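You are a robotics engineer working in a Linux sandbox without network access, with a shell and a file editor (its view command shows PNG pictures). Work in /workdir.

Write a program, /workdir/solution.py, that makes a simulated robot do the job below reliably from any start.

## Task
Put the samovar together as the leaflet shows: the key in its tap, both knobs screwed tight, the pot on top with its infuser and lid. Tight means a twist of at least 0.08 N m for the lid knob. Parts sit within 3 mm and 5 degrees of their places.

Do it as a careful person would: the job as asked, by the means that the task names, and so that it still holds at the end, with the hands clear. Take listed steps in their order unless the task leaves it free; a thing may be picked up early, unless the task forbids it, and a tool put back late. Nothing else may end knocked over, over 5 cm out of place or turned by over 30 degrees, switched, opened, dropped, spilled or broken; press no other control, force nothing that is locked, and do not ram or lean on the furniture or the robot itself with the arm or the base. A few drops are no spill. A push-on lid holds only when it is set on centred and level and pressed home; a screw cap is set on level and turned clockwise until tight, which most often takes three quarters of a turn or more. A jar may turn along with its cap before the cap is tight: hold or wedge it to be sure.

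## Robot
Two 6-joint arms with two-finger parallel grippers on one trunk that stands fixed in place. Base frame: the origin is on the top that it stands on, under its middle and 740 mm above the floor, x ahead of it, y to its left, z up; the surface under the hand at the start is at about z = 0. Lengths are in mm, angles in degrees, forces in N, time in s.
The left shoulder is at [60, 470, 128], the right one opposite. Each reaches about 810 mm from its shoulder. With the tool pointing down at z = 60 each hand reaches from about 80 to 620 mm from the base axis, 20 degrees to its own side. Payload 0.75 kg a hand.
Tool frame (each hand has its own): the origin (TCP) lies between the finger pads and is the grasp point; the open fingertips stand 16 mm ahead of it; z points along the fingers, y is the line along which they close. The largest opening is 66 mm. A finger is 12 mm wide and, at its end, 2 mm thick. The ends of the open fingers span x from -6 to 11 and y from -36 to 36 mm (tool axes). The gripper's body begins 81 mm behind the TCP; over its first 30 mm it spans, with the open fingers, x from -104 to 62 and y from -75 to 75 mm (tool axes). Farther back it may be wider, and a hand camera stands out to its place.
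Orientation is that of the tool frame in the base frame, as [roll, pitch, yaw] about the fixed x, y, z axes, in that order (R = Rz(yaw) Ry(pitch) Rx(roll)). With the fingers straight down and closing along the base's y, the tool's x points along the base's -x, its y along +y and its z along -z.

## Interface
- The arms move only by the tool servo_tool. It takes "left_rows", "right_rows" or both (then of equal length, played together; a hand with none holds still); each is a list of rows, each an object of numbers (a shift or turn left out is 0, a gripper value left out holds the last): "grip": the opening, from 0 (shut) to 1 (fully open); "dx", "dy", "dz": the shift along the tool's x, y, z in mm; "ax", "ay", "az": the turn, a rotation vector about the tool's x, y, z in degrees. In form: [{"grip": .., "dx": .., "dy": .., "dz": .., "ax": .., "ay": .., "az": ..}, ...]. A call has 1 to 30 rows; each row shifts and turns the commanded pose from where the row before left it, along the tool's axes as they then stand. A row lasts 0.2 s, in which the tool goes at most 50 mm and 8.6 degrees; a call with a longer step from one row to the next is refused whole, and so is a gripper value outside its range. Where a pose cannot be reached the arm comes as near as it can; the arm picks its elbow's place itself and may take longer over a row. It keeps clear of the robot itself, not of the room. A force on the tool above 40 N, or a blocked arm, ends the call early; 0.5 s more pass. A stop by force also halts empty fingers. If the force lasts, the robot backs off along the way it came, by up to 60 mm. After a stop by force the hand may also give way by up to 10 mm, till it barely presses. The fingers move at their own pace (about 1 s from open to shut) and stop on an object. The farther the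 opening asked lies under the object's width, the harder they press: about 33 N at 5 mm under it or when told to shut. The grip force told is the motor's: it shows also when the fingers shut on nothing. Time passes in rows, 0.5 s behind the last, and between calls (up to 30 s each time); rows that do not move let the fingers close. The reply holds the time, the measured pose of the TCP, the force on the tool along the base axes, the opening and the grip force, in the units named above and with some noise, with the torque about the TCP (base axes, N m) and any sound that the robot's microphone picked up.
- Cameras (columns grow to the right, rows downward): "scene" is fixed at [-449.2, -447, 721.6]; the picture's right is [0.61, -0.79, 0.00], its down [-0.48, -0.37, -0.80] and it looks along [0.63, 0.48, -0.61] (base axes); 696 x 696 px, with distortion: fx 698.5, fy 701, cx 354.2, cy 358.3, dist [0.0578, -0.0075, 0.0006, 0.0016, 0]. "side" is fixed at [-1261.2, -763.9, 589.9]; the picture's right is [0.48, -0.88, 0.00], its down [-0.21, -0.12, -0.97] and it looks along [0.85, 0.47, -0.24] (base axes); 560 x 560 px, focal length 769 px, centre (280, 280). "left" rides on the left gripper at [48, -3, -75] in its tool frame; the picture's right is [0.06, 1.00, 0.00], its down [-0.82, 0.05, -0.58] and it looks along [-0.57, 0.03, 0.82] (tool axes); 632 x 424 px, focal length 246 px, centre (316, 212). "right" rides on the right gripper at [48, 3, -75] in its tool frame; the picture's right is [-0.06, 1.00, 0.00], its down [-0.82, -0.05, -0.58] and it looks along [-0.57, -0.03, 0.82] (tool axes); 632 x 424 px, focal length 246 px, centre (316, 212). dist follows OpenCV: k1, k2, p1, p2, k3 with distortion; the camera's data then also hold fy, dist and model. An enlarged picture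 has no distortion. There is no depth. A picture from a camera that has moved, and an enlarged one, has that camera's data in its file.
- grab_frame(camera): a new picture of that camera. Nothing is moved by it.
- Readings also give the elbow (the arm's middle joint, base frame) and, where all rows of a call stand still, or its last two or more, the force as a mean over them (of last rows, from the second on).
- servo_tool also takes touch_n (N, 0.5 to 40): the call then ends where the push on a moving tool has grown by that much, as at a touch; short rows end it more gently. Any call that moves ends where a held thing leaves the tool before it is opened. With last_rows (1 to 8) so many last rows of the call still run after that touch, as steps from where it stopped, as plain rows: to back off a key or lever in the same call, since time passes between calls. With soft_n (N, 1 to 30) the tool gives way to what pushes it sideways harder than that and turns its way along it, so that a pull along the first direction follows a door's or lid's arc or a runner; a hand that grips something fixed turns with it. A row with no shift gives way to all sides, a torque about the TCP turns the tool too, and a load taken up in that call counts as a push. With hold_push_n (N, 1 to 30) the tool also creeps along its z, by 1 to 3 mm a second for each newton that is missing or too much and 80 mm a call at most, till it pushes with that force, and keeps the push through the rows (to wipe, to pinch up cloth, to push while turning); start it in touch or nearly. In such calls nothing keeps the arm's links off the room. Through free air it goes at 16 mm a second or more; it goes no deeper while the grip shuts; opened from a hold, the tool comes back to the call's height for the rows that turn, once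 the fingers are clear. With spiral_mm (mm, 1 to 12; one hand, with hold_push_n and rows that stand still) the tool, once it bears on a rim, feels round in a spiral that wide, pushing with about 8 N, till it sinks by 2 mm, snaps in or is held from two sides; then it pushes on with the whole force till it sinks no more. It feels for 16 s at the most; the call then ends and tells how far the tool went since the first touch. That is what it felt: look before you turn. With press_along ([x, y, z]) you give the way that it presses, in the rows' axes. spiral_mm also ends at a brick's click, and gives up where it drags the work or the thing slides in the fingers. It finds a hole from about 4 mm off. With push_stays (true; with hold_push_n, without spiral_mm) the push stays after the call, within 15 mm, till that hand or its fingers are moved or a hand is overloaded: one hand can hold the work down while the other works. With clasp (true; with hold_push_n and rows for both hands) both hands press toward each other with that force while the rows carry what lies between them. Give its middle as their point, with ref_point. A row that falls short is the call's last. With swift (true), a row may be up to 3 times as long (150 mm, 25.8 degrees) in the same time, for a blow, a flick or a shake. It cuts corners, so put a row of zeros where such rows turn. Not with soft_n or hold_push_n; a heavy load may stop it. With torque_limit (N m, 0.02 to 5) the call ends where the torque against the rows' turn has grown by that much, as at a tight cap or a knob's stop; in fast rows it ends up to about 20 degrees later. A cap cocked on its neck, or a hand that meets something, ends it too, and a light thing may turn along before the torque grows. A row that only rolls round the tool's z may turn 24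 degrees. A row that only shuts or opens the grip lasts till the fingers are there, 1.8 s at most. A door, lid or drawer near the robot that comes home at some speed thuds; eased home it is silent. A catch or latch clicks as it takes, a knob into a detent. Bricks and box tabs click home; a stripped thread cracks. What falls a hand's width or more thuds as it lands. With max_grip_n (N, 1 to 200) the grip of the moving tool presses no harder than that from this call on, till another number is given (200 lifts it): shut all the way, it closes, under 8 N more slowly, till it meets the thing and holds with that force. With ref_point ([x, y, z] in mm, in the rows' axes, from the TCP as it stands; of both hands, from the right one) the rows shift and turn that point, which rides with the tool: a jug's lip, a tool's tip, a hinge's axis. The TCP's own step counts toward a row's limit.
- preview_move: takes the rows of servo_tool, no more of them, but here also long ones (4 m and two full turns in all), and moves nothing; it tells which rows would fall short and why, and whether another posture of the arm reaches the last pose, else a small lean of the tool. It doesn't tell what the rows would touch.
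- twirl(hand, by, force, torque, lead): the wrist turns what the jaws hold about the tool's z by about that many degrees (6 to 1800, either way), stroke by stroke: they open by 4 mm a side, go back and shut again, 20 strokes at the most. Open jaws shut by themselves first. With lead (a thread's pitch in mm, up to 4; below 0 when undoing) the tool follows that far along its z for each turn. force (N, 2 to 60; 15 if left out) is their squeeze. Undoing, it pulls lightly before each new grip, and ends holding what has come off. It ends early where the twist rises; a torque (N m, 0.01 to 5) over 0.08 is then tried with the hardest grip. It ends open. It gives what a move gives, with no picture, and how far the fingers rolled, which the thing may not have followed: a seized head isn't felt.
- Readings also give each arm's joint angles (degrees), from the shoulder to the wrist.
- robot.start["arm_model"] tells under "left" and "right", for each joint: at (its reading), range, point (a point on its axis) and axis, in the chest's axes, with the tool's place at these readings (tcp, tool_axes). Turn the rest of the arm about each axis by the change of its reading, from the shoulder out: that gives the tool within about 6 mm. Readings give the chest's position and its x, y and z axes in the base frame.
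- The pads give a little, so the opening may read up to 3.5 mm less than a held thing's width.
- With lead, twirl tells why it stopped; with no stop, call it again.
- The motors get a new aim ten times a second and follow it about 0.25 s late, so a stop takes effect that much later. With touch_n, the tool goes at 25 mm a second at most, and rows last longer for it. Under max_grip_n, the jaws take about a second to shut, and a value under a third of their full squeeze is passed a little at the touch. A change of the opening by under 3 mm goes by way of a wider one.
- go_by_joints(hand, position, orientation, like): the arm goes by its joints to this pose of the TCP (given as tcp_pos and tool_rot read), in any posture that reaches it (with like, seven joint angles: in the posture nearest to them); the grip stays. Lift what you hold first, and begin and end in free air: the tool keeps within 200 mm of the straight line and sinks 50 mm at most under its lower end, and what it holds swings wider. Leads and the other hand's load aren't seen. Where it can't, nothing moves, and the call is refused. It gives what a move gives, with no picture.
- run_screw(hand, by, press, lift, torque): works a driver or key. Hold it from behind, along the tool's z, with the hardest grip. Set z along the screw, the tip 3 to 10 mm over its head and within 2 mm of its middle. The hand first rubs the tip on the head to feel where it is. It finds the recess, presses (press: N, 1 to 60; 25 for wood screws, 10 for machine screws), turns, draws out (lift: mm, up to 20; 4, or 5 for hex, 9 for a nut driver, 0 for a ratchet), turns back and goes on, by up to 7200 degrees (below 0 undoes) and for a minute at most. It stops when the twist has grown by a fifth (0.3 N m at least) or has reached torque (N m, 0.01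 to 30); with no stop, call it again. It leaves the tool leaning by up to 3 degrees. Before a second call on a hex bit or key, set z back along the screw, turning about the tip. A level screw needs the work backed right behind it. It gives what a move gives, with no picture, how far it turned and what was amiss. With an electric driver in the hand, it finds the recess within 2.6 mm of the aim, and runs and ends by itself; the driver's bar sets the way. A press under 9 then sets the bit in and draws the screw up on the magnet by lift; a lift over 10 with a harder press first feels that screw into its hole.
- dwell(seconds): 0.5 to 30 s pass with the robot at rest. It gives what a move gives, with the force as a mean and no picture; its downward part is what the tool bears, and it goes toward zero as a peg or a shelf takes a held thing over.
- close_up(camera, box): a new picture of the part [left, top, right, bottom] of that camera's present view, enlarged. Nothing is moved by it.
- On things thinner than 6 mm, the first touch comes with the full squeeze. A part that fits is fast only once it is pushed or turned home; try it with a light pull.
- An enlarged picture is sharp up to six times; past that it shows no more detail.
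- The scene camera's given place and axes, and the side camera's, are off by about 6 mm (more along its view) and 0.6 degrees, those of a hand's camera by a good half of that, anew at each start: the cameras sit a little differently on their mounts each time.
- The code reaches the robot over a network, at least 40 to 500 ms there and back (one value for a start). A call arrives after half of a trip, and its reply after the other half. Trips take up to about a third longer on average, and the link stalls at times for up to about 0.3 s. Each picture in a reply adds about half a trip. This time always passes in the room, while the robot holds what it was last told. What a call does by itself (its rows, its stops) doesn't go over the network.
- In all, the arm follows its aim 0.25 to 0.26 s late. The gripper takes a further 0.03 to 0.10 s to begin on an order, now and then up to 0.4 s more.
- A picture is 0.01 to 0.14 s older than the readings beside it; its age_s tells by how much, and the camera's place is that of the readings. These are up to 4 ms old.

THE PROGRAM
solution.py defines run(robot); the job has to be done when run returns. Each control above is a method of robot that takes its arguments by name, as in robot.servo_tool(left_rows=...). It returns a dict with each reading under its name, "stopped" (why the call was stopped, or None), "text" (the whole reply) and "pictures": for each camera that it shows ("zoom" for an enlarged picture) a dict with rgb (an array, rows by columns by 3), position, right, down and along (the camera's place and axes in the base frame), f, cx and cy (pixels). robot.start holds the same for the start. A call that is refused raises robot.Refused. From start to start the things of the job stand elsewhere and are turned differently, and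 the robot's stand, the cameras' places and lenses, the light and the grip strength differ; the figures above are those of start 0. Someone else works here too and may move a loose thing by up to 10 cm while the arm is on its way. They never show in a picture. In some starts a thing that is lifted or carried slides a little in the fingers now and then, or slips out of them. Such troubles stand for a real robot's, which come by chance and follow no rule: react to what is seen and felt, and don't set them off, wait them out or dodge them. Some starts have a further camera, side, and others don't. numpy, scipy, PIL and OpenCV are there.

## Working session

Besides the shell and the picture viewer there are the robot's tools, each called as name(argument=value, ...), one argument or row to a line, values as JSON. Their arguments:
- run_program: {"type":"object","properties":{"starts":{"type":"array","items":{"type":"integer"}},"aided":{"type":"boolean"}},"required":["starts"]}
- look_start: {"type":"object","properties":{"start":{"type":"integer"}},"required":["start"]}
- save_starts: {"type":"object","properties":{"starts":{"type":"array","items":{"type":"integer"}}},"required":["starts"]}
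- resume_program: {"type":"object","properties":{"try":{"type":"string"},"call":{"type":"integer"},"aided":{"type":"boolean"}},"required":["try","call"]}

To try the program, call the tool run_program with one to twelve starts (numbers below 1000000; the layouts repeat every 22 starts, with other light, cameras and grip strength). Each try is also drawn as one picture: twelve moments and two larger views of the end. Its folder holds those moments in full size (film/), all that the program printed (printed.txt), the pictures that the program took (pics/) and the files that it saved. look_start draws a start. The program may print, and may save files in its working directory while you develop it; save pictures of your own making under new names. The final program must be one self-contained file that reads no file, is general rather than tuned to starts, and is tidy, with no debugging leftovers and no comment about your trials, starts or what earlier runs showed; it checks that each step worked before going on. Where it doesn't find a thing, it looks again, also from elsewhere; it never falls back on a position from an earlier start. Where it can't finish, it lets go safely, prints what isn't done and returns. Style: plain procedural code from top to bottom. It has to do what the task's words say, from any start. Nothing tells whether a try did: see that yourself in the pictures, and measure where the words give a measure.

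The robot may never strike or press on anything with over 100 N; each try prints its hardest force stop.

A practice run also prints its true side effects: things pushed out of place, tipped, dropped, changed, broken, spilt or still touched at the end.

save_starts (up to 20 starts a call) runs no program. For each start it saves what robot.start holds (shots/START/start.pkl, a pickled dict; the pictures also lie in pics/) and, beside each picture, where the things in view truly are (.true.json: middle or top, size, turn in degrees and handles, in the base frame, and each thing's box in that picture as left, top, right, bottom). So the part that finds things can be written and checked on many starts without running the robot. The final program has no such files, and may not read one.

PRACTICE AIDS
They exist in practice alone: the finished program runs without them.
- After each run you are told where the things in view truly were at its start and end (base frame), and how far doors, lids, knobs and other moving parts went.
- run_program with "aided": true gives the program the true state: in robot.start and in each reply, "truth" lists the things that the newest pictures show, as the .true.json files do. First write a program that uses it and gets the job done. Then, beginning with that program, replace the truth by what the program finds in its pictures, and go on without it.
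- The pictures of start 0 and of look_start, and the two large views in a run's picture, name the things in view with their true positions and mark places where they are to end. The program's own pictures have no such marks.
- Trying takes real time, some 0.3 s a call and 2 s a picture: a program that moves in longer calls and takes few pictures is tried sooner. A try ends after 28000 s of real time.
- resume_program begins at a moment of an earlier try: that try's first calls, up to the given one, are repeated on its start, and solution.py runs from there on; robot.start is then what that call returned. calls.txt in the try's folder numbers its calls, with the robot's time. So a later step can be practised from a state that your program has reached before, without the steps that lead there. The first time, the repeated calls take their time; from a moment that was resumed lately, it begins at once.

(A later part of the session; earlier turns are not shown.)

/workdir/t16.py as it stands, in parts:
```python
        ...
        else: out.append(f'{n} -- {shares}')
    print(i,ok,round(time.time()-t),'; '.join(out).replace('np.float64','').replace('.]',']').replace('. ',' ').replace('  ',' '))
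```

```bash
cd /workdir; for s in 170 173 174 177; do echo "== $s"; grep -E "DROP|TROUBLE|REST|confirm .* True|plan " runs/031_start$s/trace.txt | awk '/DROP/{f=1} f' | sed 's/np.float64//g; s/array//g' | cut -c1-190 | awk '{k=$2" "$3" "$4" "$5; c[k]++; if(c[k]<=3) print}' | head -52; done
```

```text
== 170
[100] DROP key 1 15 [ 61.7 231.2  58.4]
[100] TROUBLE key: DROPPED [('tap key', [97.0, 277.0, 16.0], 76)]
[243] TROUBLE key: it was not found [('tap key', [97.0, 277.0, 16.0], 76)]
[384] TROUBLE key: it was not found [('tap key', [97.0, 277.0, 16.0], 76)]
[525] TROUBLE key: it was not found [('tap key', [97.0, 277.0, 16.0], 76)]
[873] plan left lid tilt 10 tool 10 joints [-50.   -7.  135.4  -0.2  41.6  -6.4]
[979] plan left left knob tilt 0 tool 5 joints [-86.   -6.7 137.7  -0.4  53.9   5. ]
[994] DROP left knob 7 20 [118.3 206.2 146.1]
[994] TROUBLE left knob: DROPPED [('lid knob7', [72.0, 351.0, 18.0], 0), ('lid knob8', [164.0, 204.0, 15.0], 90)]
[1000] confirm left key True [122.1 275.   15.8] 99 (([121.2, 275.3,  18. ]), (-87.3), 'lean', 99.2, [([95.0, 280.0, 13.0], 99)])
[1009] confirm left left knob True [147.6 204.6  11.5] 84 (([147.3, 203.8,  15.9]), (74.6), 'lean', 93.1, [([72.0, 351.0, 18.0], 0), ([164.0, 204.0, 15.0], 90)])
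[1011] plan left left knob tilt -105 tool 12 joints [-74.5   9.4 124.6  13.6  41.1 110.1]
[1025] TROUBLE left knob: the grip missed [('lid knob7', [73.0, 353.0, 18.0], 0), ('lid knob8', [164.0, 206.0, 15.0], 90)]
[1027] plan left left knob tilt 110 tool 18 joints [-77.8   8.8 126.6  23.2  39.2 -81.1]
[1041] TROUBLE left knob: the grip missed [('lid knob7', [73.0, 356.0, 18.0], 0), ('lid knob8', [164.0, 208.0, 15.0], 90)]
[1057] REST left left knob [198.5 285.7  11.8] lean 75 joints [-76.5  17.1 126.1  33.7  66.8  30.1]
[1088] confirm left left knob True [207.2 289.2  11.5] 84 (([206.2, 288.8,  15.4]), (134.4), 'lean', 91.3, [([86.0, 368.0, 18.0], 0), ([211.0, 307.0, 15.0], 90)])
[1106] confirm left right knob True [ 91.  369.   29.9] 180 (([ 90.8, 367.5,  33.4]), (-145.6), 'lean', 173.1, [([86.0, 368.0, 18.0], 0), ([211.0, 307.0, 15.0], 90)])
[1266] plan left right knob tilt 140 tool 44 joints [-72.4  16.4 130.4  -2.9  77.2   5.7]
[1285] TROUBLE right knob: the fingers did not get to it [('lid knob7', [86.0, 368.0, 18.0], 0), ('lid knob8', [241.0, 92.0, 203.0], 0)]
[1348] plan left right knob tilt 140 tool 42 joints [-65.5  14.  131.4  -6.2  76.4  -1.8]
[1355] TROUBLE right knob: a pose was out of reach [('lid knob7', [86.0, 368.0, 18.0], 0), ('lid knob8', [241.0, 92.0, 203.0], 0)]
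[1420] plan left right knob tilt 140 tool 42 joints [-74.2  14.  130.9  -2.   76.7   0.9]
[1437] TROUBLE right knob: the fingers did not get to it [('lid knob7', [86.0, 368.0, 18.0], 0), ('lid knob8', [241.0, 92.0, 203.0], 0)]
[1460] confirm left key True [ 50.9 284.5  15.8] 99 (([ 88.7, 229.9,  17.6]), (-178.7), 'lean', 100.2, [([87.0, 261.0, 13.0], 99)])
[1470] TROUBLE right knob: a pose was out of reach [('lid knob7', [86.0, 368.0, 18.0], 0), ('lid knob8', [241.0, 92.0, 203.0], 0)]
[1489] TROUBLE right knob: the fingers did not get to it [('lid knob7', [86.0, 368.0, 18.0], 0), ('lid knob8', [241.0, 92.0, 203.0], 0)]
[1498] TROUBLE right knob: a pose was out of reach [('lid knob7', [86.0, 368.0, 18.0], 0), ('lid knob8', [241.0, 92.0, 203.0], 0)]
[1501] plan right crown tilt 25 tool 25 joints [ 88.5   3.5 130.3 -19.6  67.  145.3]
[1519] DROP crown 2 26 [  97.  -304.5   59.7]
[1519] TROUBLE crown: DROPPED [('samovar crown', [94.0, -301.0, 24.0], 0)]
[1527] confirm right crown True [  99.  -301.     4.2] 0 (([  98.4, -303.7,    4.2]), (0.0), 'lean', 0.0, [([94.0, -301.0, 24.0], 0)])
[1529] plan right crown tilt 25 tool 25 joints [  68.8    7.5  125.4   16.6   69.4 -149.4]
[1592] plan right pot tilt 35 tool 35 joints [ 29.1  -6.3 132.1  44.7  45.9 -89.1]
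[1610] DROP pot 4 23 [ 265.4 -208.7   97.9]
[1610] TROUBLE pot: DROPPED [('flowered samovar pot', [261.0, -211.0, 44.0], 0), ('china pot lid', [187.0, -331.0, 21.0], 0)]
[1617] confirm right pot True [ 263.  -209.     4.2] 0 (([ 264.2, -207.5,    4.2]), (-74.8), 'lean', 0.0, [([261.0, -211.0, 44.0], 0), ([187.0, -331.0, 21.0], 0)])
[1619] plan right pot tilt 35 tool 35 joints [ 34.6   1.2 124.8  44.2  43.7 -85.5]
[1669] plan right infuser tilt 40 tool 40 joints [  51.8   19.7  114.3   31.3   77.5 -143.2]
[1683] DROP infuser 10 27 [ 162.4 -135.   223.4]
[1683] TROUBLE infuser: DROPPED [('tea infuser', [169.0, -46.0, 25.0], 83)]
[1690] confirm right infuser True [188.6 -64.6  24.6] 83 (([188.6, -61.8,  22.8]), (-135.4), 'lean', 83.3, [([169.0, -46.0, 25.0], 84)])
[1692] plan right infuser None
[1693] plan left infuser None
[1693] TROUBLE infuser: no grip is in reach [('tea infuser', [169.0, -46.0, 25.0], 84)]
[1696] confirm right infuser True [186.6 -62.6  24.6] 83 (([187.9, -61.9,  22.8]), (-135.2), 'lean', 83.1, [([169.0, -46.0, 25.0], 84)])
[1698] plan right infuser None
[1699] plan left infuser None
[1699] TROUBLE infuser: no grip is in reach [('tea infuser', [169.0, -46.0, 25.0], 84)]
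[1702] confirm right infuser True [186.6 -62.6  24.6] 83 (([187.8, -61.6,  22.6]), (-134.6), 'lean', 82.2, [([169.0, -46.0, 25.0], 84)])
[1704] plan right infuser None
[1705] plan left infuser None
== 173
[74] DROP key 6 19 [ 48.3 126.1 126. ]
[74] TROUBLE key: DROPPED [('tap key', [53.0, 126.0, 30.0], 0)]
[80] confirm left key True [ 49.  131.    8.2] 0 (([ 48.3, 131.1,   0. ]), (84.6), 'lean', 0.0, [([53.0, 126.0, 30.0], 0)])
[82] plan left key tilt 0 tool 0 joints [-90.7  17.8 105.3  -0.2  57.1 -83.1]
[124] plan left lid tilt 15 tool 15 joints [-62.6  -4.7 134.1   3.3  36.   -8. ]
[168] plan left left knob tilt -20 tool 20 joints [-89.2   0.5 134.1  -0.6  65.7   2.7]
[215] plan left right knob tilt 25 tool 25 joints [-70.1   4.1 131.9 -24.3  61.1 141.6]
[231] DROP right knob 7 29 [ 60.  155.2 124.1]
[231] TROUBLE right knob: DROPPED [('lid knob7', [259.0, 51.0, 203.0], 0), ('lid knob8', [102.0, -82.0, 11.0], 81)]
[331] confirm right right knob True [101.3 -87.5  28.7] 141 (([105.1, -92.3,   8.2]), (-159.6), 'lean', 79.6, [([259.0, 51.0, 203.0], 0), ([106.0, -81.0, 10.0], 79)])
[333] plan right right knob tilt 95 tool 15 joints [ 81.6  23.5 106.7   9.2  35.1 -37.3]
[346] REST right right knob [106.9 -91.1   7.6] lean 75 joints [ 77.5  22.5 110.   24.9  32.6 -62.8]
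[374] confirm right right knob True [108.  -91.1  11.5] 84 (([107.4, -91.3,   8.6]), (-150.8), 'lean', 80.1, [([259.0, 51.0, 203.0], 0), ([106.0, -81.0, 10.0], 79)])
[376] plan right right knob tilt 100 tool 20 joints [ 78.5  23.3 108.3  20.3  34.1 -56.7]
[391] REST right right knob [106.9 -91.    7.6] lean 75 joints [ 75.8  22.2 112.3  34.1  30.2 -73.1]
[418] confirm right right knob True [103.3 -85.5  28.7] 141 (([109. , -89. ,   8.8]), (-151.1), 'lean', 80.7, [([259.0, 51.0, 203.0], 0), ([108.0, -79.0, 10.0], 79)])
[420] plan right right knob tilt 100 tool 20 joints [ 78.4  23.8 107.5  19.8  34.5 -55.8]
[434] REST right right knob [106.9 -91.    7.6] lean 75 joints [ 76.2  22.3 111.7  31.9  30.6 -70.7]
[549] TROUBLE right knob: no grip suits its place [('lid knob7', [259.0, 51.0, 203.0], 0), ('lid knob8', [109.0, -81.0, 10.0], 79)]
[782] TROUBLE right knob: no grip suits its place [('lid knob7', [259.0, 51.0, 203.0], 0), ('lid knob8', [118.0, -72.0, 10.0], 87)]
[1020] TROUBLE right knob: no grip suits its place [('lid knob7', [259.0, 51.0, 203.0], 0), ('lid knob8', [115.0, -76.0, 10.0], 87)]
[1536] plan right crown tilt 15 tool 15 joints [ 93.6   1.3 129.5 -16.9  56.8 133.3]
[1555] DROP crown 8 25 [  99.9 -181.5  152.9]
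[1555] TROUBLE crown: DROPPED [('samovar crown', [106.0, -183.0, 171.0], 8)]
[1599] confirm right crown True [ 59.4 -71.4  27.2] 61 (([ 33.3, -68.9,  40.8]), (86.4), 'lean', 178.8, [([106.0, -183.0, 171.0], 8)])
[1601] plan right crown tilt -130 tool 51 joints [  79.5   20.5  126.4  103.4   31.2 -136.2]
[1619] REST right crown [  59.8 -286.1   27.6] lean 55 joints [110.7  24.7 117.2 -20.6  81.9 -14.5]
[1646] confirm right crown True [  62.6 -284.6   27.2] 61 (([  62.7, -286.5,   27.8]), (46.4), 'lean', 58.3, [([80.0, -296.0, 38.0], 58)])
[1648] plan right crown tilt -40 tool 19 joints [ 58.2  -8.2 137.1  21.1  50.5 -93.6]
[1696] plan right pot tilt 25 tool 25 joints [ 41.4 -10.9 131.3  19.1  39.3 -48.3]
[1713] TROUBLE pot: stopped in row 10 (right hand): the held thing left the tool; the commanded pose is now the measured one [('flowered samovar pot', [238.0, -267.0, 46.0], 67), ('china pot
[1723] confirm right pot True [ 269.5 -277.    28.2] 66 (([ 269.1, -272.6,   30.8]), (98.8), 'lean', 66.5, [([239.0, -277.0, 46.0], 67), ([166.0, -329.0, 21.0], 0)])
[1725] plan right pot tilt -40 tool 26 joints [ 76.7  -8.4 134.9 -36.2  49.6  90.5]
[1736] REST right pot [ 232.2 -277.4    3.7] lean 0 joints [ 28.9  18.2 106.7  22.5  83.1  36.5]
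[1765] confirm right pot True [ 235.  -279.     4.2] 0 (([ 234.3, -277.9,    4.2]), (-148.6), 'lean', 0.0, [([240.0, -278.0, 44.0], 0), ([166.0, -329.0, 21.0], 0)])
[1767] plan right pot tilt 25 tool 25 joints [ 62.5 -11.8 132.7 -28.4  42.8  63.4]
[1788] TROUBLE pot: stopped in row 6 (right hand): the held thing left the tool; the commanded pose is now the measured one [('flowered samovar pot', [259.0, -6.0, 260.0], 0), ('china pot li
[1796] plan right infuser tilt 35 tool 35 joints [  54.4   14.8  118.4   33.2   64.1 -130.5]
[1811] DROP infuser 6 26 [ 179.7 -172.   138.4]
[1811] TROUBLE infuser: DROPPED [('tea infuser', [213.0, -277.0, 30.0], 84)]
[1823] confirm right infuser True [ 197.3 -257.7   24.6] 83 (([ 198. , -257.4,   26.7]), (17.2), 'lean', 83.8, [([210.0, -279.0, 29.0], 83)])
[1825] plan right infuser tilt 40 tool 44 joints [ 10.9   7.  140.6  54.   53.5  40.8]
[1884] plan right pot lid tilt 30 tool 30 joints [  31.2    5.1  132.1   20.5   64.6 -146.9]
[1900] DROP pot lid 10 29 [ 301.6 -238.7  169.9]
[1900] TROUBLE pot lid: DROPPED [('samovar lid', [260.0, -4.0, 198.0], 0), ('china pot lid', [370.0, -256.0, 15.0], 132), ('lid knob7', [260.0, 52.0, 203.0], 0), ('lid knob8', [122.0, -70.0,
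[1907] confirm right pot lid True [ 376.5 -251.9   28.2] 134 (([ 376.6, -251.5,   26.3]), (-66.2), 'lean', 132.7, [([260.0, -4.0, 198.0], 0), ([370.0, -256.0, 15.0], 132), ([260.0, 52.0, 203
[1909] plan right pot lid tilt -80 tool 53 joints [  49.1   18.9  134.7 -129.7   31.9  151.3]
[1924] REST right pot lid [ 167.4 -322.5   15.1] lean 35 joints [ 50.9  27.5 113.7   1.4  82.1   4.2]
[1950] confirm right pot lid True [ 171.  -321.     4.2] 0 (([ 168.8, -323.6,    4.2]), (-0.0), 'lean', 0.0, [([260.0, -4.0, 198.0], 0), ([176.0, -322.0, 21.0], 0), ([260.0, 52.0, 203.0], 0)
[1952] plan right pot lid tilt 30 tool 30 joints [  27.     3.2  134.2   25.5   60.9 -139.7]
[2006] TROUBLE The samovar is put together. []
== 174
[66] DROP key 5 20 [ 66.  160.2 109.7]
[66] TROUBLE key: DROPPED [('tap key', [95.0, 203.0, 14.0], 101)]
[72] confirm left key True [ 97.  173.9  15.8] 99 (([ 97.2, 174.8,  19.1]), (-173.7), 'lean', 100.8, [([95.0, 204.0, 14.0], 101)])
[74] plan left key tilt -90 tool 11 joints [-75.5   2.2 133.1 -13.3  37.1  23.3]
[87] REST left key [121.9 191.9  14.4] lean 90 joints [-83.9   7.5 124.9  -1.9  48.4 -54.8]
[117] confirm left key True [120.2 188.4  15.8] 99 (([121.1, 190.2,  18.5]), (-121.2), 'lean', 100.8, [([94.0, 203.0, 13.0], 99)])
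[119] plan left key tilt 65 tool 35 joints [-113.5   10.4  134.    48.5   48.8   56.2]
[132] REST left key [ 50.3 233.4   8.2] lean 0 joints [-117.2   37.8  101.1   27.6  103.5 -160. ]
[152] confirm left key True [ 45.  237.    8.2] 0 (([ 49.7, 233.6,   8.2]), (121.3), 'lean', 0.0, [([48.0, 233.0, 38.0], 0)])
[154] plan left key tilt 0 tool 0 joints [-92.7  -1.3 125.9  -1.3  56.2  56.3]
[205] plan left lid tilt 15 tool 15 joints [-54.6  -3.4 133.3  -2.3  36.    4.3]
[248] plan left left knob tilt -25 tool 25 joints [-75.7   3.  133.3  -1.9  69.5  -0.1]
[299] plan left right knob tilt 25 tool 25 joints [-59.4   0.3 136.  -26.6  60.1 137.1]
[316] DROP right knob 8 35 [152.1 163.6 142.7]
[316] TROUBLE right knob: DROPPED [('lid knob7', [260.0, 50.0, 203.0], 0), ('lid knob8', [157.0, 203.0, 18.0], 180)]
[323] confirm left right knob True [159.  203.   29.9] 180 (([157.8, 203.2,   4.1]), (-0.0), 'lean', 0.0, [([260.0, 50.0, 203.0], 0), ([157.0, 203.0, 18.0], 180)])
[325] plan left right knob tilt 25 tool 25 joints [ -83.    20.   111.7   19.7   66.5 -139.4]
[332] confirm left right knob True [160.1 201.5   4.2] 0 (([159.5, 200.8,  32.3]), (-154.1), 'lean', 179.3, [([260.0, 50.0, 203.0], 0), ([157.0, 203.0, 18.0], 180)])
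[332] TROUBLE right knob: it is no longer where it was [('lid knob7', [260.0, 50.0, 203.0], 0), ('lid knob8', [157.0, 203.0, 18.0], 180)]
[334] plan left right knob tilt -130 tool 49 joints [-37.5  26.5 119.6 -51.2  68.4 146.9]
[349] REST left right knob [171.7 208.4  13.7] lean 85 joints [-40.3  23.8 120.2 -48.7  65.5 -36.9]
[378] confirm left right knob True [169.1 208.   11.5] 84 (([170.1, 207.2,  12.5]), (-60.8), 'lean', 80.5, [([260.0, 50.0, 203.0], 0), ([156.0, 204.0, 14.0], 79)])
[426] plan right crown tilt 15 tool 15 joints [ 89.2  -1.3 131.4 -15.8  59.6 138.8]
[442] DROP crown 1 26 [  76.4 -306.9   53.4]
[442] TROUBLE crown: DROPPED [('samovar crown', [80.0, -306.0, 24.0], 0)]
[450] confirm right crown True [  81.  -303.     4.2] 0 (([  81.7, -305.5,    4.2]), (0.0), 'lean', 0.0, [([80.0, -306.0, 24.0], 0)])
[452] plan right crown tilt 15 tool 15 joints [ 84.1   0.9 129.2 -13.3  61.  147.7]
[521] plan right pot tilt 30 tool 30 joints [ 38.5 -10.  132.8  30.6  40.6 -72.3]
[537] DROP pot 10 28 [ 380.3 -212.2  217.3]
[537] TROUBLE pot: DROPPED [('flowered samovar pot', [199.0, -243.0, 44.0], 180), ('china pot lid', [168.0, -332.0, 21.0], 0)]
[562] confirm right pot True [ 170.8 -269.2   51. ] 95 (([ 170.8, -216. ,   55.7]), (-139.6), 'lean', 100.0, [([199.0, -243.0, 44.0], 180), ([168.0, -332.0, 21.0], 0)])
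[584] confirm right pot True [ -47.1 -179.5   51. ] 95 (([ -62.7, -172.3,   29.3]), (-2.9), 'lean', 69.0, [([199.0, -243.0, 44.0], 180), ([168.0, -332.0, 21.0], 0)])
[603] confirm right pot True [ 165.1 -186.5   51. ] 95 (([ 178.9, -267.1,   54.3]), (-32.4), 'lean', 97.9, [([199.0, -243.0, 44.0], 180), ([168.0, -332.0, 21.0], 0)])
[612] plan left pot None
[612] plan right pot None
[612] TROUBLE pot: no grip is in reach [('flowered samovar pot', [199.0, -243.0, 44.0], 180), ('china pot lid', [168.0, -332.0, 21.0], 0)]
[620] confirm left pot True [439.  390.8  51. ] 95 (([459.3, 391.3,  48.7]), (177.6), 'lean', 94.8, [([199.0, -243.0, 44.0], 180), ([168.0, -332.0, 21.0], 0)])
[626] confirm left pot True [414.7 364.6  28.2] 66 (([456.9, 390.9,  48.8]), (-177.7), 'lean', 95.3, [([199.0, -243.0, 44.0], 180), ([168.0, -332.0, 21.0], 0)])
[648] confirm left pot True [411.2 286.8  28.2] 66 (([494.4, 261.9,  23.7]), (-34.5), 'lean', 63.9, [([199.0, -243.0, 44.0], 180), ([168.0, -332.0, 21.0], 0)])
[693] plan left pot tilt -40 tool 56 joints [-78.5  26.5 114.4 -56.4  75.9 131.4]
[697] TROUBLE pot: it is no longer where it was [('flowered samovar pot', [199.0, -243.0, 44.0], 180), ('china pot lid', [168.0, -332.0, 21.0], 0)]
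[709] plan left pot None
[710] plan right pot None
[710] TROUBLE pot: no grip is in reach [('flowered samovar pot', [199.0, -243.0, 44.0], 180), ('china pot lid', [168.0, -332.0, 21.0], 0)]
[760] plan left pot None
[761] plan right pot None
[761] TROUBLE pot: no grip is in reach [('flowered samovar pot', [199.0, -243.0, 44.0], 180), ('china pot lid', [168.0, -332.0, 21.0], 0)]
[769] TROUBLE Not done: pot, infuser, pot lid []
== 177
[70] DROP key 1 19 [ 48.  225.   56.4]
[70] TROUBLE key: DROPPED [('tap key', [84.0, 262.0, 14.0], 100)]
[83] confirm left key True [109.1 257.5  15.8] 99 (([109.3, 257.4,  17.3]), (-104.0), 'lean', 98.5, [([83.0, 262.0, 13.0], 99)])
[85] plan left key None
[86] plan right key None
[86] TROUBLE key: no grip is in reach [('tap key', [83.0, 262.0, 13.0], 99)]
[225] TROUBLE key: it was not found [('tap key', [83.0, 262.0, 13.0], 99)]
[236] confirm left key True [109.1 257.5  15.8] 99 (([109. , 256.9,  17.4]), (-102.5), 'lean', 98.6, [([83.0, 262.0, 13.0], 99)])
[238] plan left key None
[239] plan right key None
[239] TROUBLE key: no grip is in reach [('tap key', [83.0, 262.0, 13.0], 99)]
[251] confirm left key True [111.6 254.4  15.8] 99 (([109. , 257.1,  17.4]), (-102.5), 'lean', 98.6, [([83.0, 262.0, 13.0], 99)])
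[253] plan left key None
[254] plan right key None
[254] TROUBLE key: no grip is in reach [('tap key', [83.0, 262.0, 13.0], 99)]
[304] plan left lid tilt 10 tool 10 joints [-52.7   0.4 129.   -6.8  40.8  21.5]
[353] plan left left knob None
[354] plan right left knob None
[354] TROUBLE left knob: no grip is in reach [('lid knob7', [92.0, 338.0, 18.0], 0), ('lid knob8', [87.0, 289.0, 18.0], 0)]
[358] confirm left left knob True [ 85.  293.   29.9] 180 (([ 84.4, 293.1,   4.2]), (0.0), 'lean', 0.0, [([92.0, 338.0, 18.0], 0), ([87.0, 289.0, 18.0], 0)])
[360] plan left left knob None
[361] plan right left knob None
[361] TROUBLE left knob: no grip is in reach [('lid knob7', [92.0, 338.0, 18.0], 0), ('lid knob8', [87.0, 289.0, 18.0], 0)]
[365] confirm left left knob True [ 85.  291.   29.9] 180 (([ 84.1, 292.4,   4.2]), (-0.0), 'lean', 0.0, [([92.0, 338.0, 18.0], 0), ([87.0, 289.0, 18.0], 0)])
[367] plan left left knob None
[368] plan right left knob None
[368] TROUBLE left knob: no grip is in reach [('lid knob7', [92.0, 338.0, 18.0], 0), ('lid knob8', [87.0, 289.0, 18.0], 0)]
[372] confirm left left knob True [ 83.  293.    4.2] 0 (([ 83.6, 292. ,   4.2]), (-0.0), 'lean', 0.0, [([92.0, 338.0, 18.0], 0), ([87.0, 289.0, 18.0], 0)])
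[395] plan left right knob tilt -25 tool 25 joints [-83.1   3.3 133.4   2.3  67.    2.3]
[448] plan right crown tilt 15 tool 15 joints [ 90.6  -5.  135.  -20.8  51.5 103.3]
[497] plan right pot tilt 25 tool 25 joints [ 34.7  -4.4 126.3  24.3  43.2 -61.8]
[514] DROP pot 3 29 [ 302.2 -242.9   83.4]
[514] TROUBLE pot: DROPPED [('flowered samovar pot', [247.0, -265.0, 48.0], 73), ('china pot lid', [204.0, -332.0, 21.0], 0)]
[528] confirm right pot True [ 310.3 -279.5   28.2] 66 (([ 306.4, -276.7,   33. ]), (104.1), 'lean', 68.3, [([261.0, -290.0, 46.0], 67), ([204.0, -332.0, 21.0], 0)])
[530] plan right pot tilt -40 tool 29 joints [ 64.6 -12.5 138.8 -37.   44.1  62. ]
[541] REST right pot [ 268.  -254.     4.2] lean 0 joints [47.7 20.6 96.2 -1.1 83.5  2.3]
[568] confirm right pot True [ 267.  -253.     4.2] 0 (([ 267.3, -252.7,    4.2]), (-103.0), 'lean', 0.0, [([260.0, -252.0, 44.0], 0), ([203.0, -334.0, 21.0], 0)])
[570] plan right pot tilt 25 tool 25 joints [ 42.3  -7.5 128.9  13.7  36.4 -33.5]
[631] plan right infuser tilt 35 tool 35 joints [  52.7   19.8  111.1   26.7   73.7 -142.3]
[646] DROP infuser 6 29 [ 186.9 -266.8  151.8]
[646] TROUBLE infuser: DROPPED [('tea infuser', [134.0, -34.0, 29.0], 92)]
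[666] confirm right infuser True [ -61.  -343.1   24.6] 83 (([ -63.3, -341.8,   21.8]), (179.1), 'lean', 80.1, [([156.0, 9.0, 25.0], 83)])
[671] confirm right infuser True [ -61.  -297.1   24.6] 83 (([ -67.7, -256. ,   34.1]), (-1.1), 'lean', 99.6, [([156.0, 9.0, 25.0], 83)])
[680] confirm right infuser True [ -63.  -273.1   24.6] 83 (([ -60.9, -269.1,   24.6]), (178.3), 'lean', 85.4, [([156.0, 9.0, 25.0], 83)])
[688] plan right infuser tilt 55 tool 30 joints [118.1  11.4 125.1 -33.4  60.6 -47. ]
[692] TROUBLE infuser: it is no longer where it was [('tea infuser', [156.0, 9.0, 25.0], 83)]
[731] plan right infuser tilt 50 tool 33 joints [119.2  17.3 119.6 -36.6  63.8 -45.8]
[735] TROUBLE infuser: it is no longer where it was [('tea infuser', [156.0, 9.0, 25.0], 83)]
[765] TROUBLE infuser: it is no longer where it was [('tea infuser', [156.0, 9.0, 25.0], 83)]
[818] TROUBLE Not done: infuser, pot lid []
```

```bash
cd /workdir; ls; cat build.sh; wc -l p/*.py; ./build.sh final; wc -l solution.py; grep -n "drop_test\|trace" solution.py | head
```

```text
build.sh
dev.py
drop_stat.py
drop_test.py
e1.py
ed.py
mk.sh
mock.py
p
p_026
p_027
p_029
p_030
p_before_tipped
pics
prev_test.py
runs
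sh2.py
shots
show.py
solution.py
src
stack.py
stack2.py
start0
summ.py
t1.py
t10.py
t11.py
t12.py
t13.py
t14.py
t15.py
t16.py
t17.py
t18.py
t19.py
t2.py
t20.py
t21.py
t22.py
t23.py
t24.py
t25.py
t26.py
t27.py
t28.py
t29.py
t3.py
t30.py
t31.py
t32.py
t33.py
t34.py
t4.py
t5.py
t6.py
t7.py
t8.py
t9.py
tools_m.py
tr.sh
trace.py
v
v1.py
v2.py
#!/bin/bash
cd /workdir; cat p/[0-9]_*.py > solution.py; [ "$1" = final ] || cat trace.py >> solution.py; python -c "import ast;ast.parse(open('solution.py').read())"
   80 p/1_geometry.py
  139 p/2_parts.py
  195 p/3_outline.py
  151 p/4_belief.py
  353 p/5_seeing.py
  250 p/6_moving.py
  715 p/7_job.py
 1883 total
1883 solution.py
658:    stray = np.sqrt(np.trace((slopes @ cell['doubt'] @ slopes.T)[:3, :3]))
```

```bash
cd /workdir; cat p/1_geometry.py p/2_parts.py
```

```text
"""Puts the samovar together in the leaflet's order.

The hand cameras find each part by fitting its outline to the picture. One Kalman filter takes in
every fit and keeps the parts' poses, the cameras' mounts and the errors of the arms' readings.
Each part is gripped, measured in the hand, lowered onto its seat and checked by a further look.
Lengths are in mm, angles in degrees; a pose is a 4 x 4 matrix, a twist is (shift, turn).
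"""
from functools import cache
from itertools import takewhile

import cv2
import numpy as np
from scipy.ndimage import gaussian_filter1d
from scipy.sparse.csgraph import dijkstra
from scipy.spatial import ConvexHull
from scipy.spatial.transform import Rotation


# ---------------------------------------------------------------- poses

def rot(turn):
    """Rotation matrix of a rotation vector."""
    return cv2.Rodrigues(np.radians(np.asarray(turn, float)))[0]


def pose(shift=(0, 0, 0), turn=(0, 0, 0)):
    T = np.eye(4)
    T[:3, :3], T[:3, 3] = rot(turn), shift
    return T


def inv(T):
    back = np.eye(4)
    back[:3, :3], back[:3, 3] = T[:3, :3].T, -T[:3, :3].T @ T[:3, 3]
    return back


def twisted(T, twist):
    return T @ pose(twist[:3], twist[3:])


def between(A, B):
    """The twist, in A's axes, that takes A to B."""
    D = inv(A) @ B
    return np.r_[D[:3, 3], Rotation.from_matrix(D[:3, :3]).as_rotvec(degrees=True)]


def adjoint(T):
    """Turns a small twist of the frame T into the same motion told in T's parent frame."""
    A = np.zeros((6, 6))
    A[:3, :3] = A[3:, 3:] = T[:3, :3]
    A[:3, 3:] = np.radians(np.cross(T[:3, 3], T[:3, :3].T).T)
    return A


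def moved(T, points):
    return np.asarray(points, float) @ T[:3, :3].T + T[:3, 3]


def unit(v):
    return v / np.maximum(np.linalg.norm(v, axis=-1, keepdims=True), 1e-9)


def heading(T):
    return np.degrees(np.arctan2(T[1, 0] - T[0, 1], T[0, 0] + T[1, 1]))


def lean(T):
    return round(float(np.degrees(np.arccos(np.clip(T[2, 2], -1, 1)))), 3)


def spread(*sigmas):
    return np.diag(np.square(np.array(sigmas, float)))


def pointing(point, azimuth, tilt):
    """Tool pose with the fingers down, leaning toward the azimuth, the camera on the lower side."""
    return pose(point, (0, 0, azimuth)) @ pose(turn=(0, 180 - tilt, 0))


# ---------------------------------------------------------------- shapes of the parts

def lathe(profile, at=(0, 0, 0), turn=(0, 0, 0), weight=1.0):
    """Solid of revolution from (radius, height) corners; a third number weights a visible crease."""
    rows = np.array([(*corner, 0)[:3] for corner in profile], float)
    return dict(profile=rows[:, :2], crease=rows[:, 2], frame=pose(at, turn), weight=weight)


def block(corners, weight=1.0):
    """Convex solid; with weight 0 it only hides what lies behind it."""
    hull = ConvexHull(corners)
    ridges = [(face[k - 1], face[k - 2], f, g) for f, face in enumerate(hull.simplices)
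              for k, g in enumerate(hull.neighbors[f]) if g > f]
    return dict(corners=hull.points, planes=hull.equations, ridges=ridges, frame=pose(), weight=weight)


def tube(path):
    """Bent tube through (x, z, radius) points."""
    return [lathe([(r0, 0), (r1, np.hypot(x1 - x0, z1 - z0))], (x0, 0, z0),
                  (0, np.degrees(np.arctan2(x1 - x0, z1 - z0)), 0))
            for (x0, z0, r0), (x1, z1, r1) in zip(path, path[1:])]


def finger_edges(gap):
    """The sharp edges by which a hand camera sees its own fingers."""
    lines = np.array([[(-1.4, -0.1, 16.0), (8.2, -0.1, 16.1)], [(-1.4, -0.1, 16.0), (-19.9, 5.0, -35)],
                      [(8.2, 2.4, 16.1), (15.55, 17.75, -20)]]) + (0, gap / 2, 0)
    return [dict(lines=np.r_[lines, lines * (1, -1, 1)], frame=pose(), weight=1.0)]


def hand_solids(gap):
    tip = [(x, y, 17) for x in (-2, 9) for y in (-0.6, 3)] + [(x, y, -75) for x in (-34, 27) for y in (8, 42)]
    heel = [(x, y, z) for x, z in ((15, -40), (27, -50), (33, -75), (0, -75)) for y in (6, 45)]
    body = [(x, y, z) for x in (-104, 35) for y in (-75, 75) for z in (-81, -200)]
    return [block(body, 0)] + [block((np.array(corners) + (0, gap / 2, 0)) * (1, side, 1), 0)
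                               for corners in (tip, heel) for side in (1, -1)]


HANDLE = [(0, -21.7), (5.5, -21.7), (7.7, -19.3), (7.7, 19.3), (5.5, 21.7), (0, 21.7)]
STUD = [(0, 10), (2.2, 10), (2.2, 18.7), (1.4, 19.5, .5), (0, 19.5)]
BLADE = [(6.1, 32.75), (15.8, 38.5), (15.8, 50.6), (1.5, 58.5)]
HOLDER = lathe([(0, -4), (11.9, -4), (11.9, 20.8, .5), (10.9, 21.8, .5), (0, 21.8)])
KNOB = dict(
    shape=[lathe([(0, 0), (7.8, 0), (7.8, 10.7, .3), (11, 14.9, .3), (11, 24.7, .5), (8, 27.8, .5), (0, 27.8)])],
    bulk=[(0, 0, 11, 0, 28)], paint=[('dark', 6, 21)], size=11, symmetry=0,
    grip=(0, 0, 21), pad=(2, 0, 11), tilts=range(-45, 31, 5), support='lid', entry=9.3, play=0.2,
    lies=(84, 141, 180), rights=10, pinches=[((0, 0, 21), 22, range(35, 146, 5))])

# shape: solids for the cameras. bulk: upright cylinders (x, y, radius, foot, top) to keep clear of.
# paint: rings (colour, radius, height) inside the outline. size: radius of the main outline.
# symmetry: turn after which it looks the same, 0 if round. grip: the point held, pad: the same point
# in the tool's frame. seat: its place on the support. entry: height over the seat where they first meet.
# play: how far it can shift on its seat. within: how near the samovar's axis it is to end.
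# lies: tilts about its x at which it rests after a fall. rights: tilt from which it drops back upright.
# pinches: (point, width, tilts) of the grips for a fallen part.
PARTS = {
    'body': dict(
        shape=[lathe([(0, 56.3), (38, 56.3), (64, 70.7), (73.9, 87.7), (78.3, 110.3), (79.3, 149.1), (79.7, 152.9),
                      (79.7, 163.7), (73, 175.1), (73, 177.4), (73.8, 183.2, .3), (69.2, 183.3, .5), (67.7, 181.2),
                      (67.7, 172.5, .5), (74.8, 161.3), (74.8, 111.4), (58, 71.3), (0, 71.3)]),
               lathe(HANDLE, (103.3, 0, 155.4), (90, 0, 0)), lathe(HANDLE, (-103.3, 0, 155.4), (90, 0, 0)),
               lathe([(0, 0), (10.9, 0), (10.9, 27), (0, 27)], (0, -115.5, 75.3), weight=2),
               lathe([(0, 74), (5.7, 74), (5.7, 100), (0, 100)], (0, 0, 90.3), (90, 0, 0), weight=2)],
        bulk=[(0, 0, 80, 0, 166), (0, 0, 75, 0, 183), (0, -95, 8, 81, 97), (0, -115.5, 11, 70, 102),
              (0, -140, 12, 55, 93)] + [(x, y, 14, 146, 164) for x in (-98, 98) for y in (-18, 0, 18)],
        paint=[('brass', 55, 150)], size=75, symmetry=360),
    'holder': dict(shape=[HOLDER], bulk=[(0, 0, 12, -4, 22)], size=14, symmetry=0),
    'tap': dict(
        shape=[lathe([(0, -30), (8, -30), (10.9, -27), (10.9, -1.2, .5), (10, 0, .5), (8, 0, .5), (6.5, -1.6, .5),
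                      (5.8, -22), (0, -22)]),
               lathe([(0, -41), (5.7, -41), (5.7, -15), (0, -15)], (0, 0, -12), (90, 0, 0))],
        bulk=[], size=11, symmetry=360, support='body', seat=(0, -115.5, 102.3)),
    'key': dict(
        shape=[lathe([(0, 0), (5, 0), (6, 22), (9.9, 22, .5), (9.9, 25, .5), (8.3, 26.6, .5), (0, 26.6)]),
               block([(side * x, y, z) for x, z in BLADE for side in (1, -1) for y in (-4, 4)])],
        bulk=[(0, 0, 6, 0, 22), (0, 0, 16, 22, 59)], paint=[('dark', 2, 46), ('dark', 2, 52)], size=12, symmetry=180,
        grip=(0, 0, 46), pad=(3, 0, 9), tilts=range(-20, 31, 5),
        support='tap', seat=(0, 0, -22), entry=22,
        lies=(99,), rights=-1, pinches=[((0, 0, 46), 31.6, range(50, 111, 5))]),
    'lid': dict(
        shape=[lathe([(22.1, 0), (65.5, 0), (67.5, 2.4), (67.5, 7.5), (73.5, 7.5, .3), (73.5, 9, .5),
                      (72.4, 10.2, .5), (38, 10.2, .5), (29, 22.2, .5), (25, 22.2, .5), (25, 42.2, .5),
                      (24, 43.2, .5), (22, 43.2, .5), (22, 10, .3), (22.1, 0)]),
               lathe(STUD, (55.7, 0, 0), weight=2), lathe(STUD, (-55.7, 0, 0), weight=2),
               lathe([(0, 10), (6.9, 10, .5), (6.9, 16.3, .5), (3.8, 19.7, .5), (0, 19.7)], (0, -55.7, 0), weight=2)],
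        bulk=[(0, 0, 73.5, 0, 10), (0, 0, 33, 10, 20), (0, 0, 25, 20, 43), (0, -55.7, 7, 10, 20)],
        paint=[('brass', 48, 10), ('brass', 66, 10)], size=73, symmetry=360,
        grip=(0, 0, 35), pad=(3, 0, 8), tilts=range(0, 36, 5),
        support='body', seat=(0, 0, 176.3), entry=7.5, play=2, within=1.2,
        lies=(9,), rights=20, pinches=[((0, 0, 35), 50, range(0, 41, 5))]),
    'left knob': dict(KNOB, seat=(-55.7, 0, 10.2)),
    'right knob': dict(KNOB, seat=(55.7, 0, 10.2)),
    'crown': dict(
        shape=[lathe([(25.7, 0), (28.5, 0, .5), (28.5, 18.8), (39.1, 18.8), (40.9, 22.1, .5), (40.9, 38.7, .5),
                      (39.8, 39.7, .5), (38.8, 39.7, .5), (37.8, 38.7, .5), (37.8, 22.6), (25.7, 22.6, .5),
                      (25.7, 0, .5)])],
        bulk=[(0, 0, 28.5, 0, 19), (0, 0, 41, 19, 40)], paint=[('brass', 33, 27)], size=41, symmetry=0,
        grip=(0, 39.3, 33), pad=(3, 0, 9), tilts=range(0, 41, 5),
        support='lid', seat=(0, 0, 21.4), entry=22, play=0.7,
        lies=(18, 61, 90, 180), rights=88,
        pinches=[((0, 39.3, 33), 3.1, range(15, 51, 5)), ((0, 0, 9), 57, range(100, 146, 5))]),
    'pot': dict(
        shape=[lathe([(0, 0), (28.5, 0), (29.7, 2.7), (44, 34.7), (44.9, 47.3), (42.2, 58.1), (27.3, 71, .5),
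                      (27.3, 79.9, .3), (24.1, 79.9, .5), (24.1, 67.5), (40, 50), (25, 4), (0, 4)])]
        + tube([(40.6, 30.1, 9.5), (60.1, 41.75, 6.5), (63.25, 59.5, 5.5), (70.6, 70.75, 4.5)])
        + tube([(-40.6, 58, 4.3), (-60.75, 62, 4.3), (-68.75, 56, 4.3), (-68.9, 40, 4.3), (-59.5, 35.25, 4.5),
                (-42.5, 30.6, 4.4)]),
        bulk=[(0, 0, 30, 0, 15), (0, 0, 45, 15, 62), (0, 0, 27.3, 62, 80), (55, 0, 10, 25, 62), (68, 0, 8, 45, 76),
              (-52, 0, 8, 28, 66), (-66, 0, 8, 32, 66)],
        paint=[('white', 35, 64)], size=45, symmetry=360,
        grip=(0, 0, 77), pad=(3, 0, 12), tilts=range(10, 51, 5),
        support='crown', seat=(0, 0, 22.6), entry=17, play=2, within=1.5,
        lies=(66, -66, 95, -95), rights=15, pinches=[((0, 0, 77), 54.6, range(20, 71, 5))]),
    'infuser': dict(
        shape=[lathe([(0, 0), (21, 0), (23, 2.5), (23, 43.3), (27.2, 43.3), (27.2, 44.5, .5), (21.9, 44.5, .5),
                      (20.7, 43.2, .5), (20.7, 3, .3), (0, 3)])],
        bulk=[(0, 0, 23, 0, 43), (0, 0, 27.2, 43, 44.5)], paint=[('grey', 24.5, 44.5)], size=27, symmetry=0,
        grip=(0, 0, 44), pad=(3, 0, 5), tilts=range(10, 51, 5),
        support='pot', seat=(0, 0, 37.6), entry=43.3, play=1.1,
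        lies=(15, 83, 180), rights=20,
        pinches=[((0, 0, 44), 54.4, range(35, 91, 5)), ((0, 0, 8), 46, range(125, 146, 5))]),
    'pot lid': dict(
        shape=[lathe([(0, 0), (19, 0), (19, 6.5), (27.5, 6.5, .5), (27.5, 8.7, .5), (18, 12), (4.2, 15.5, .3),
                      (4.2, 18.5), (5, 18.5), (7.3, 21.5), (7.3, 30, .5), (4.6, 32.4, .5), (0, 32.4)])],
        bulk=[(0, 0, 19, 0, 6), (0, 0, 27.5, 6, 12), (0, 0, 7.3, 12, 33)],
        paint=[('white', 20, 11), ('blue', 3, 27)], size=27, symmetry=0,
        grip=(0, 0, 26), pad=(3, 0, 9), tilts=range(10, 51, 5),
        support='infuser', seat=(0, 0, 37.8), entry=6.5, play=1.7, within=2,
        lies=(20, 134), rights=65,
        pinches=[((0, 0, 26), 14.6, range(0, 51, 5)), ((0, 0, 7.6), 55, range(80, 136, 5))]),
}
TRAY_FLOOR, HOLDER_FLOOR = 4.2, 8.2
FALLEN = 25  # a part that leans more than this has to be stood up
THREAD = 3.0  # a knob stands this much over its seat before it is screwed down
HANDS = ('left', 'right')
SIDE = dict(left=1, right=-1)
OTHER = dict(left='right', right='left')
```

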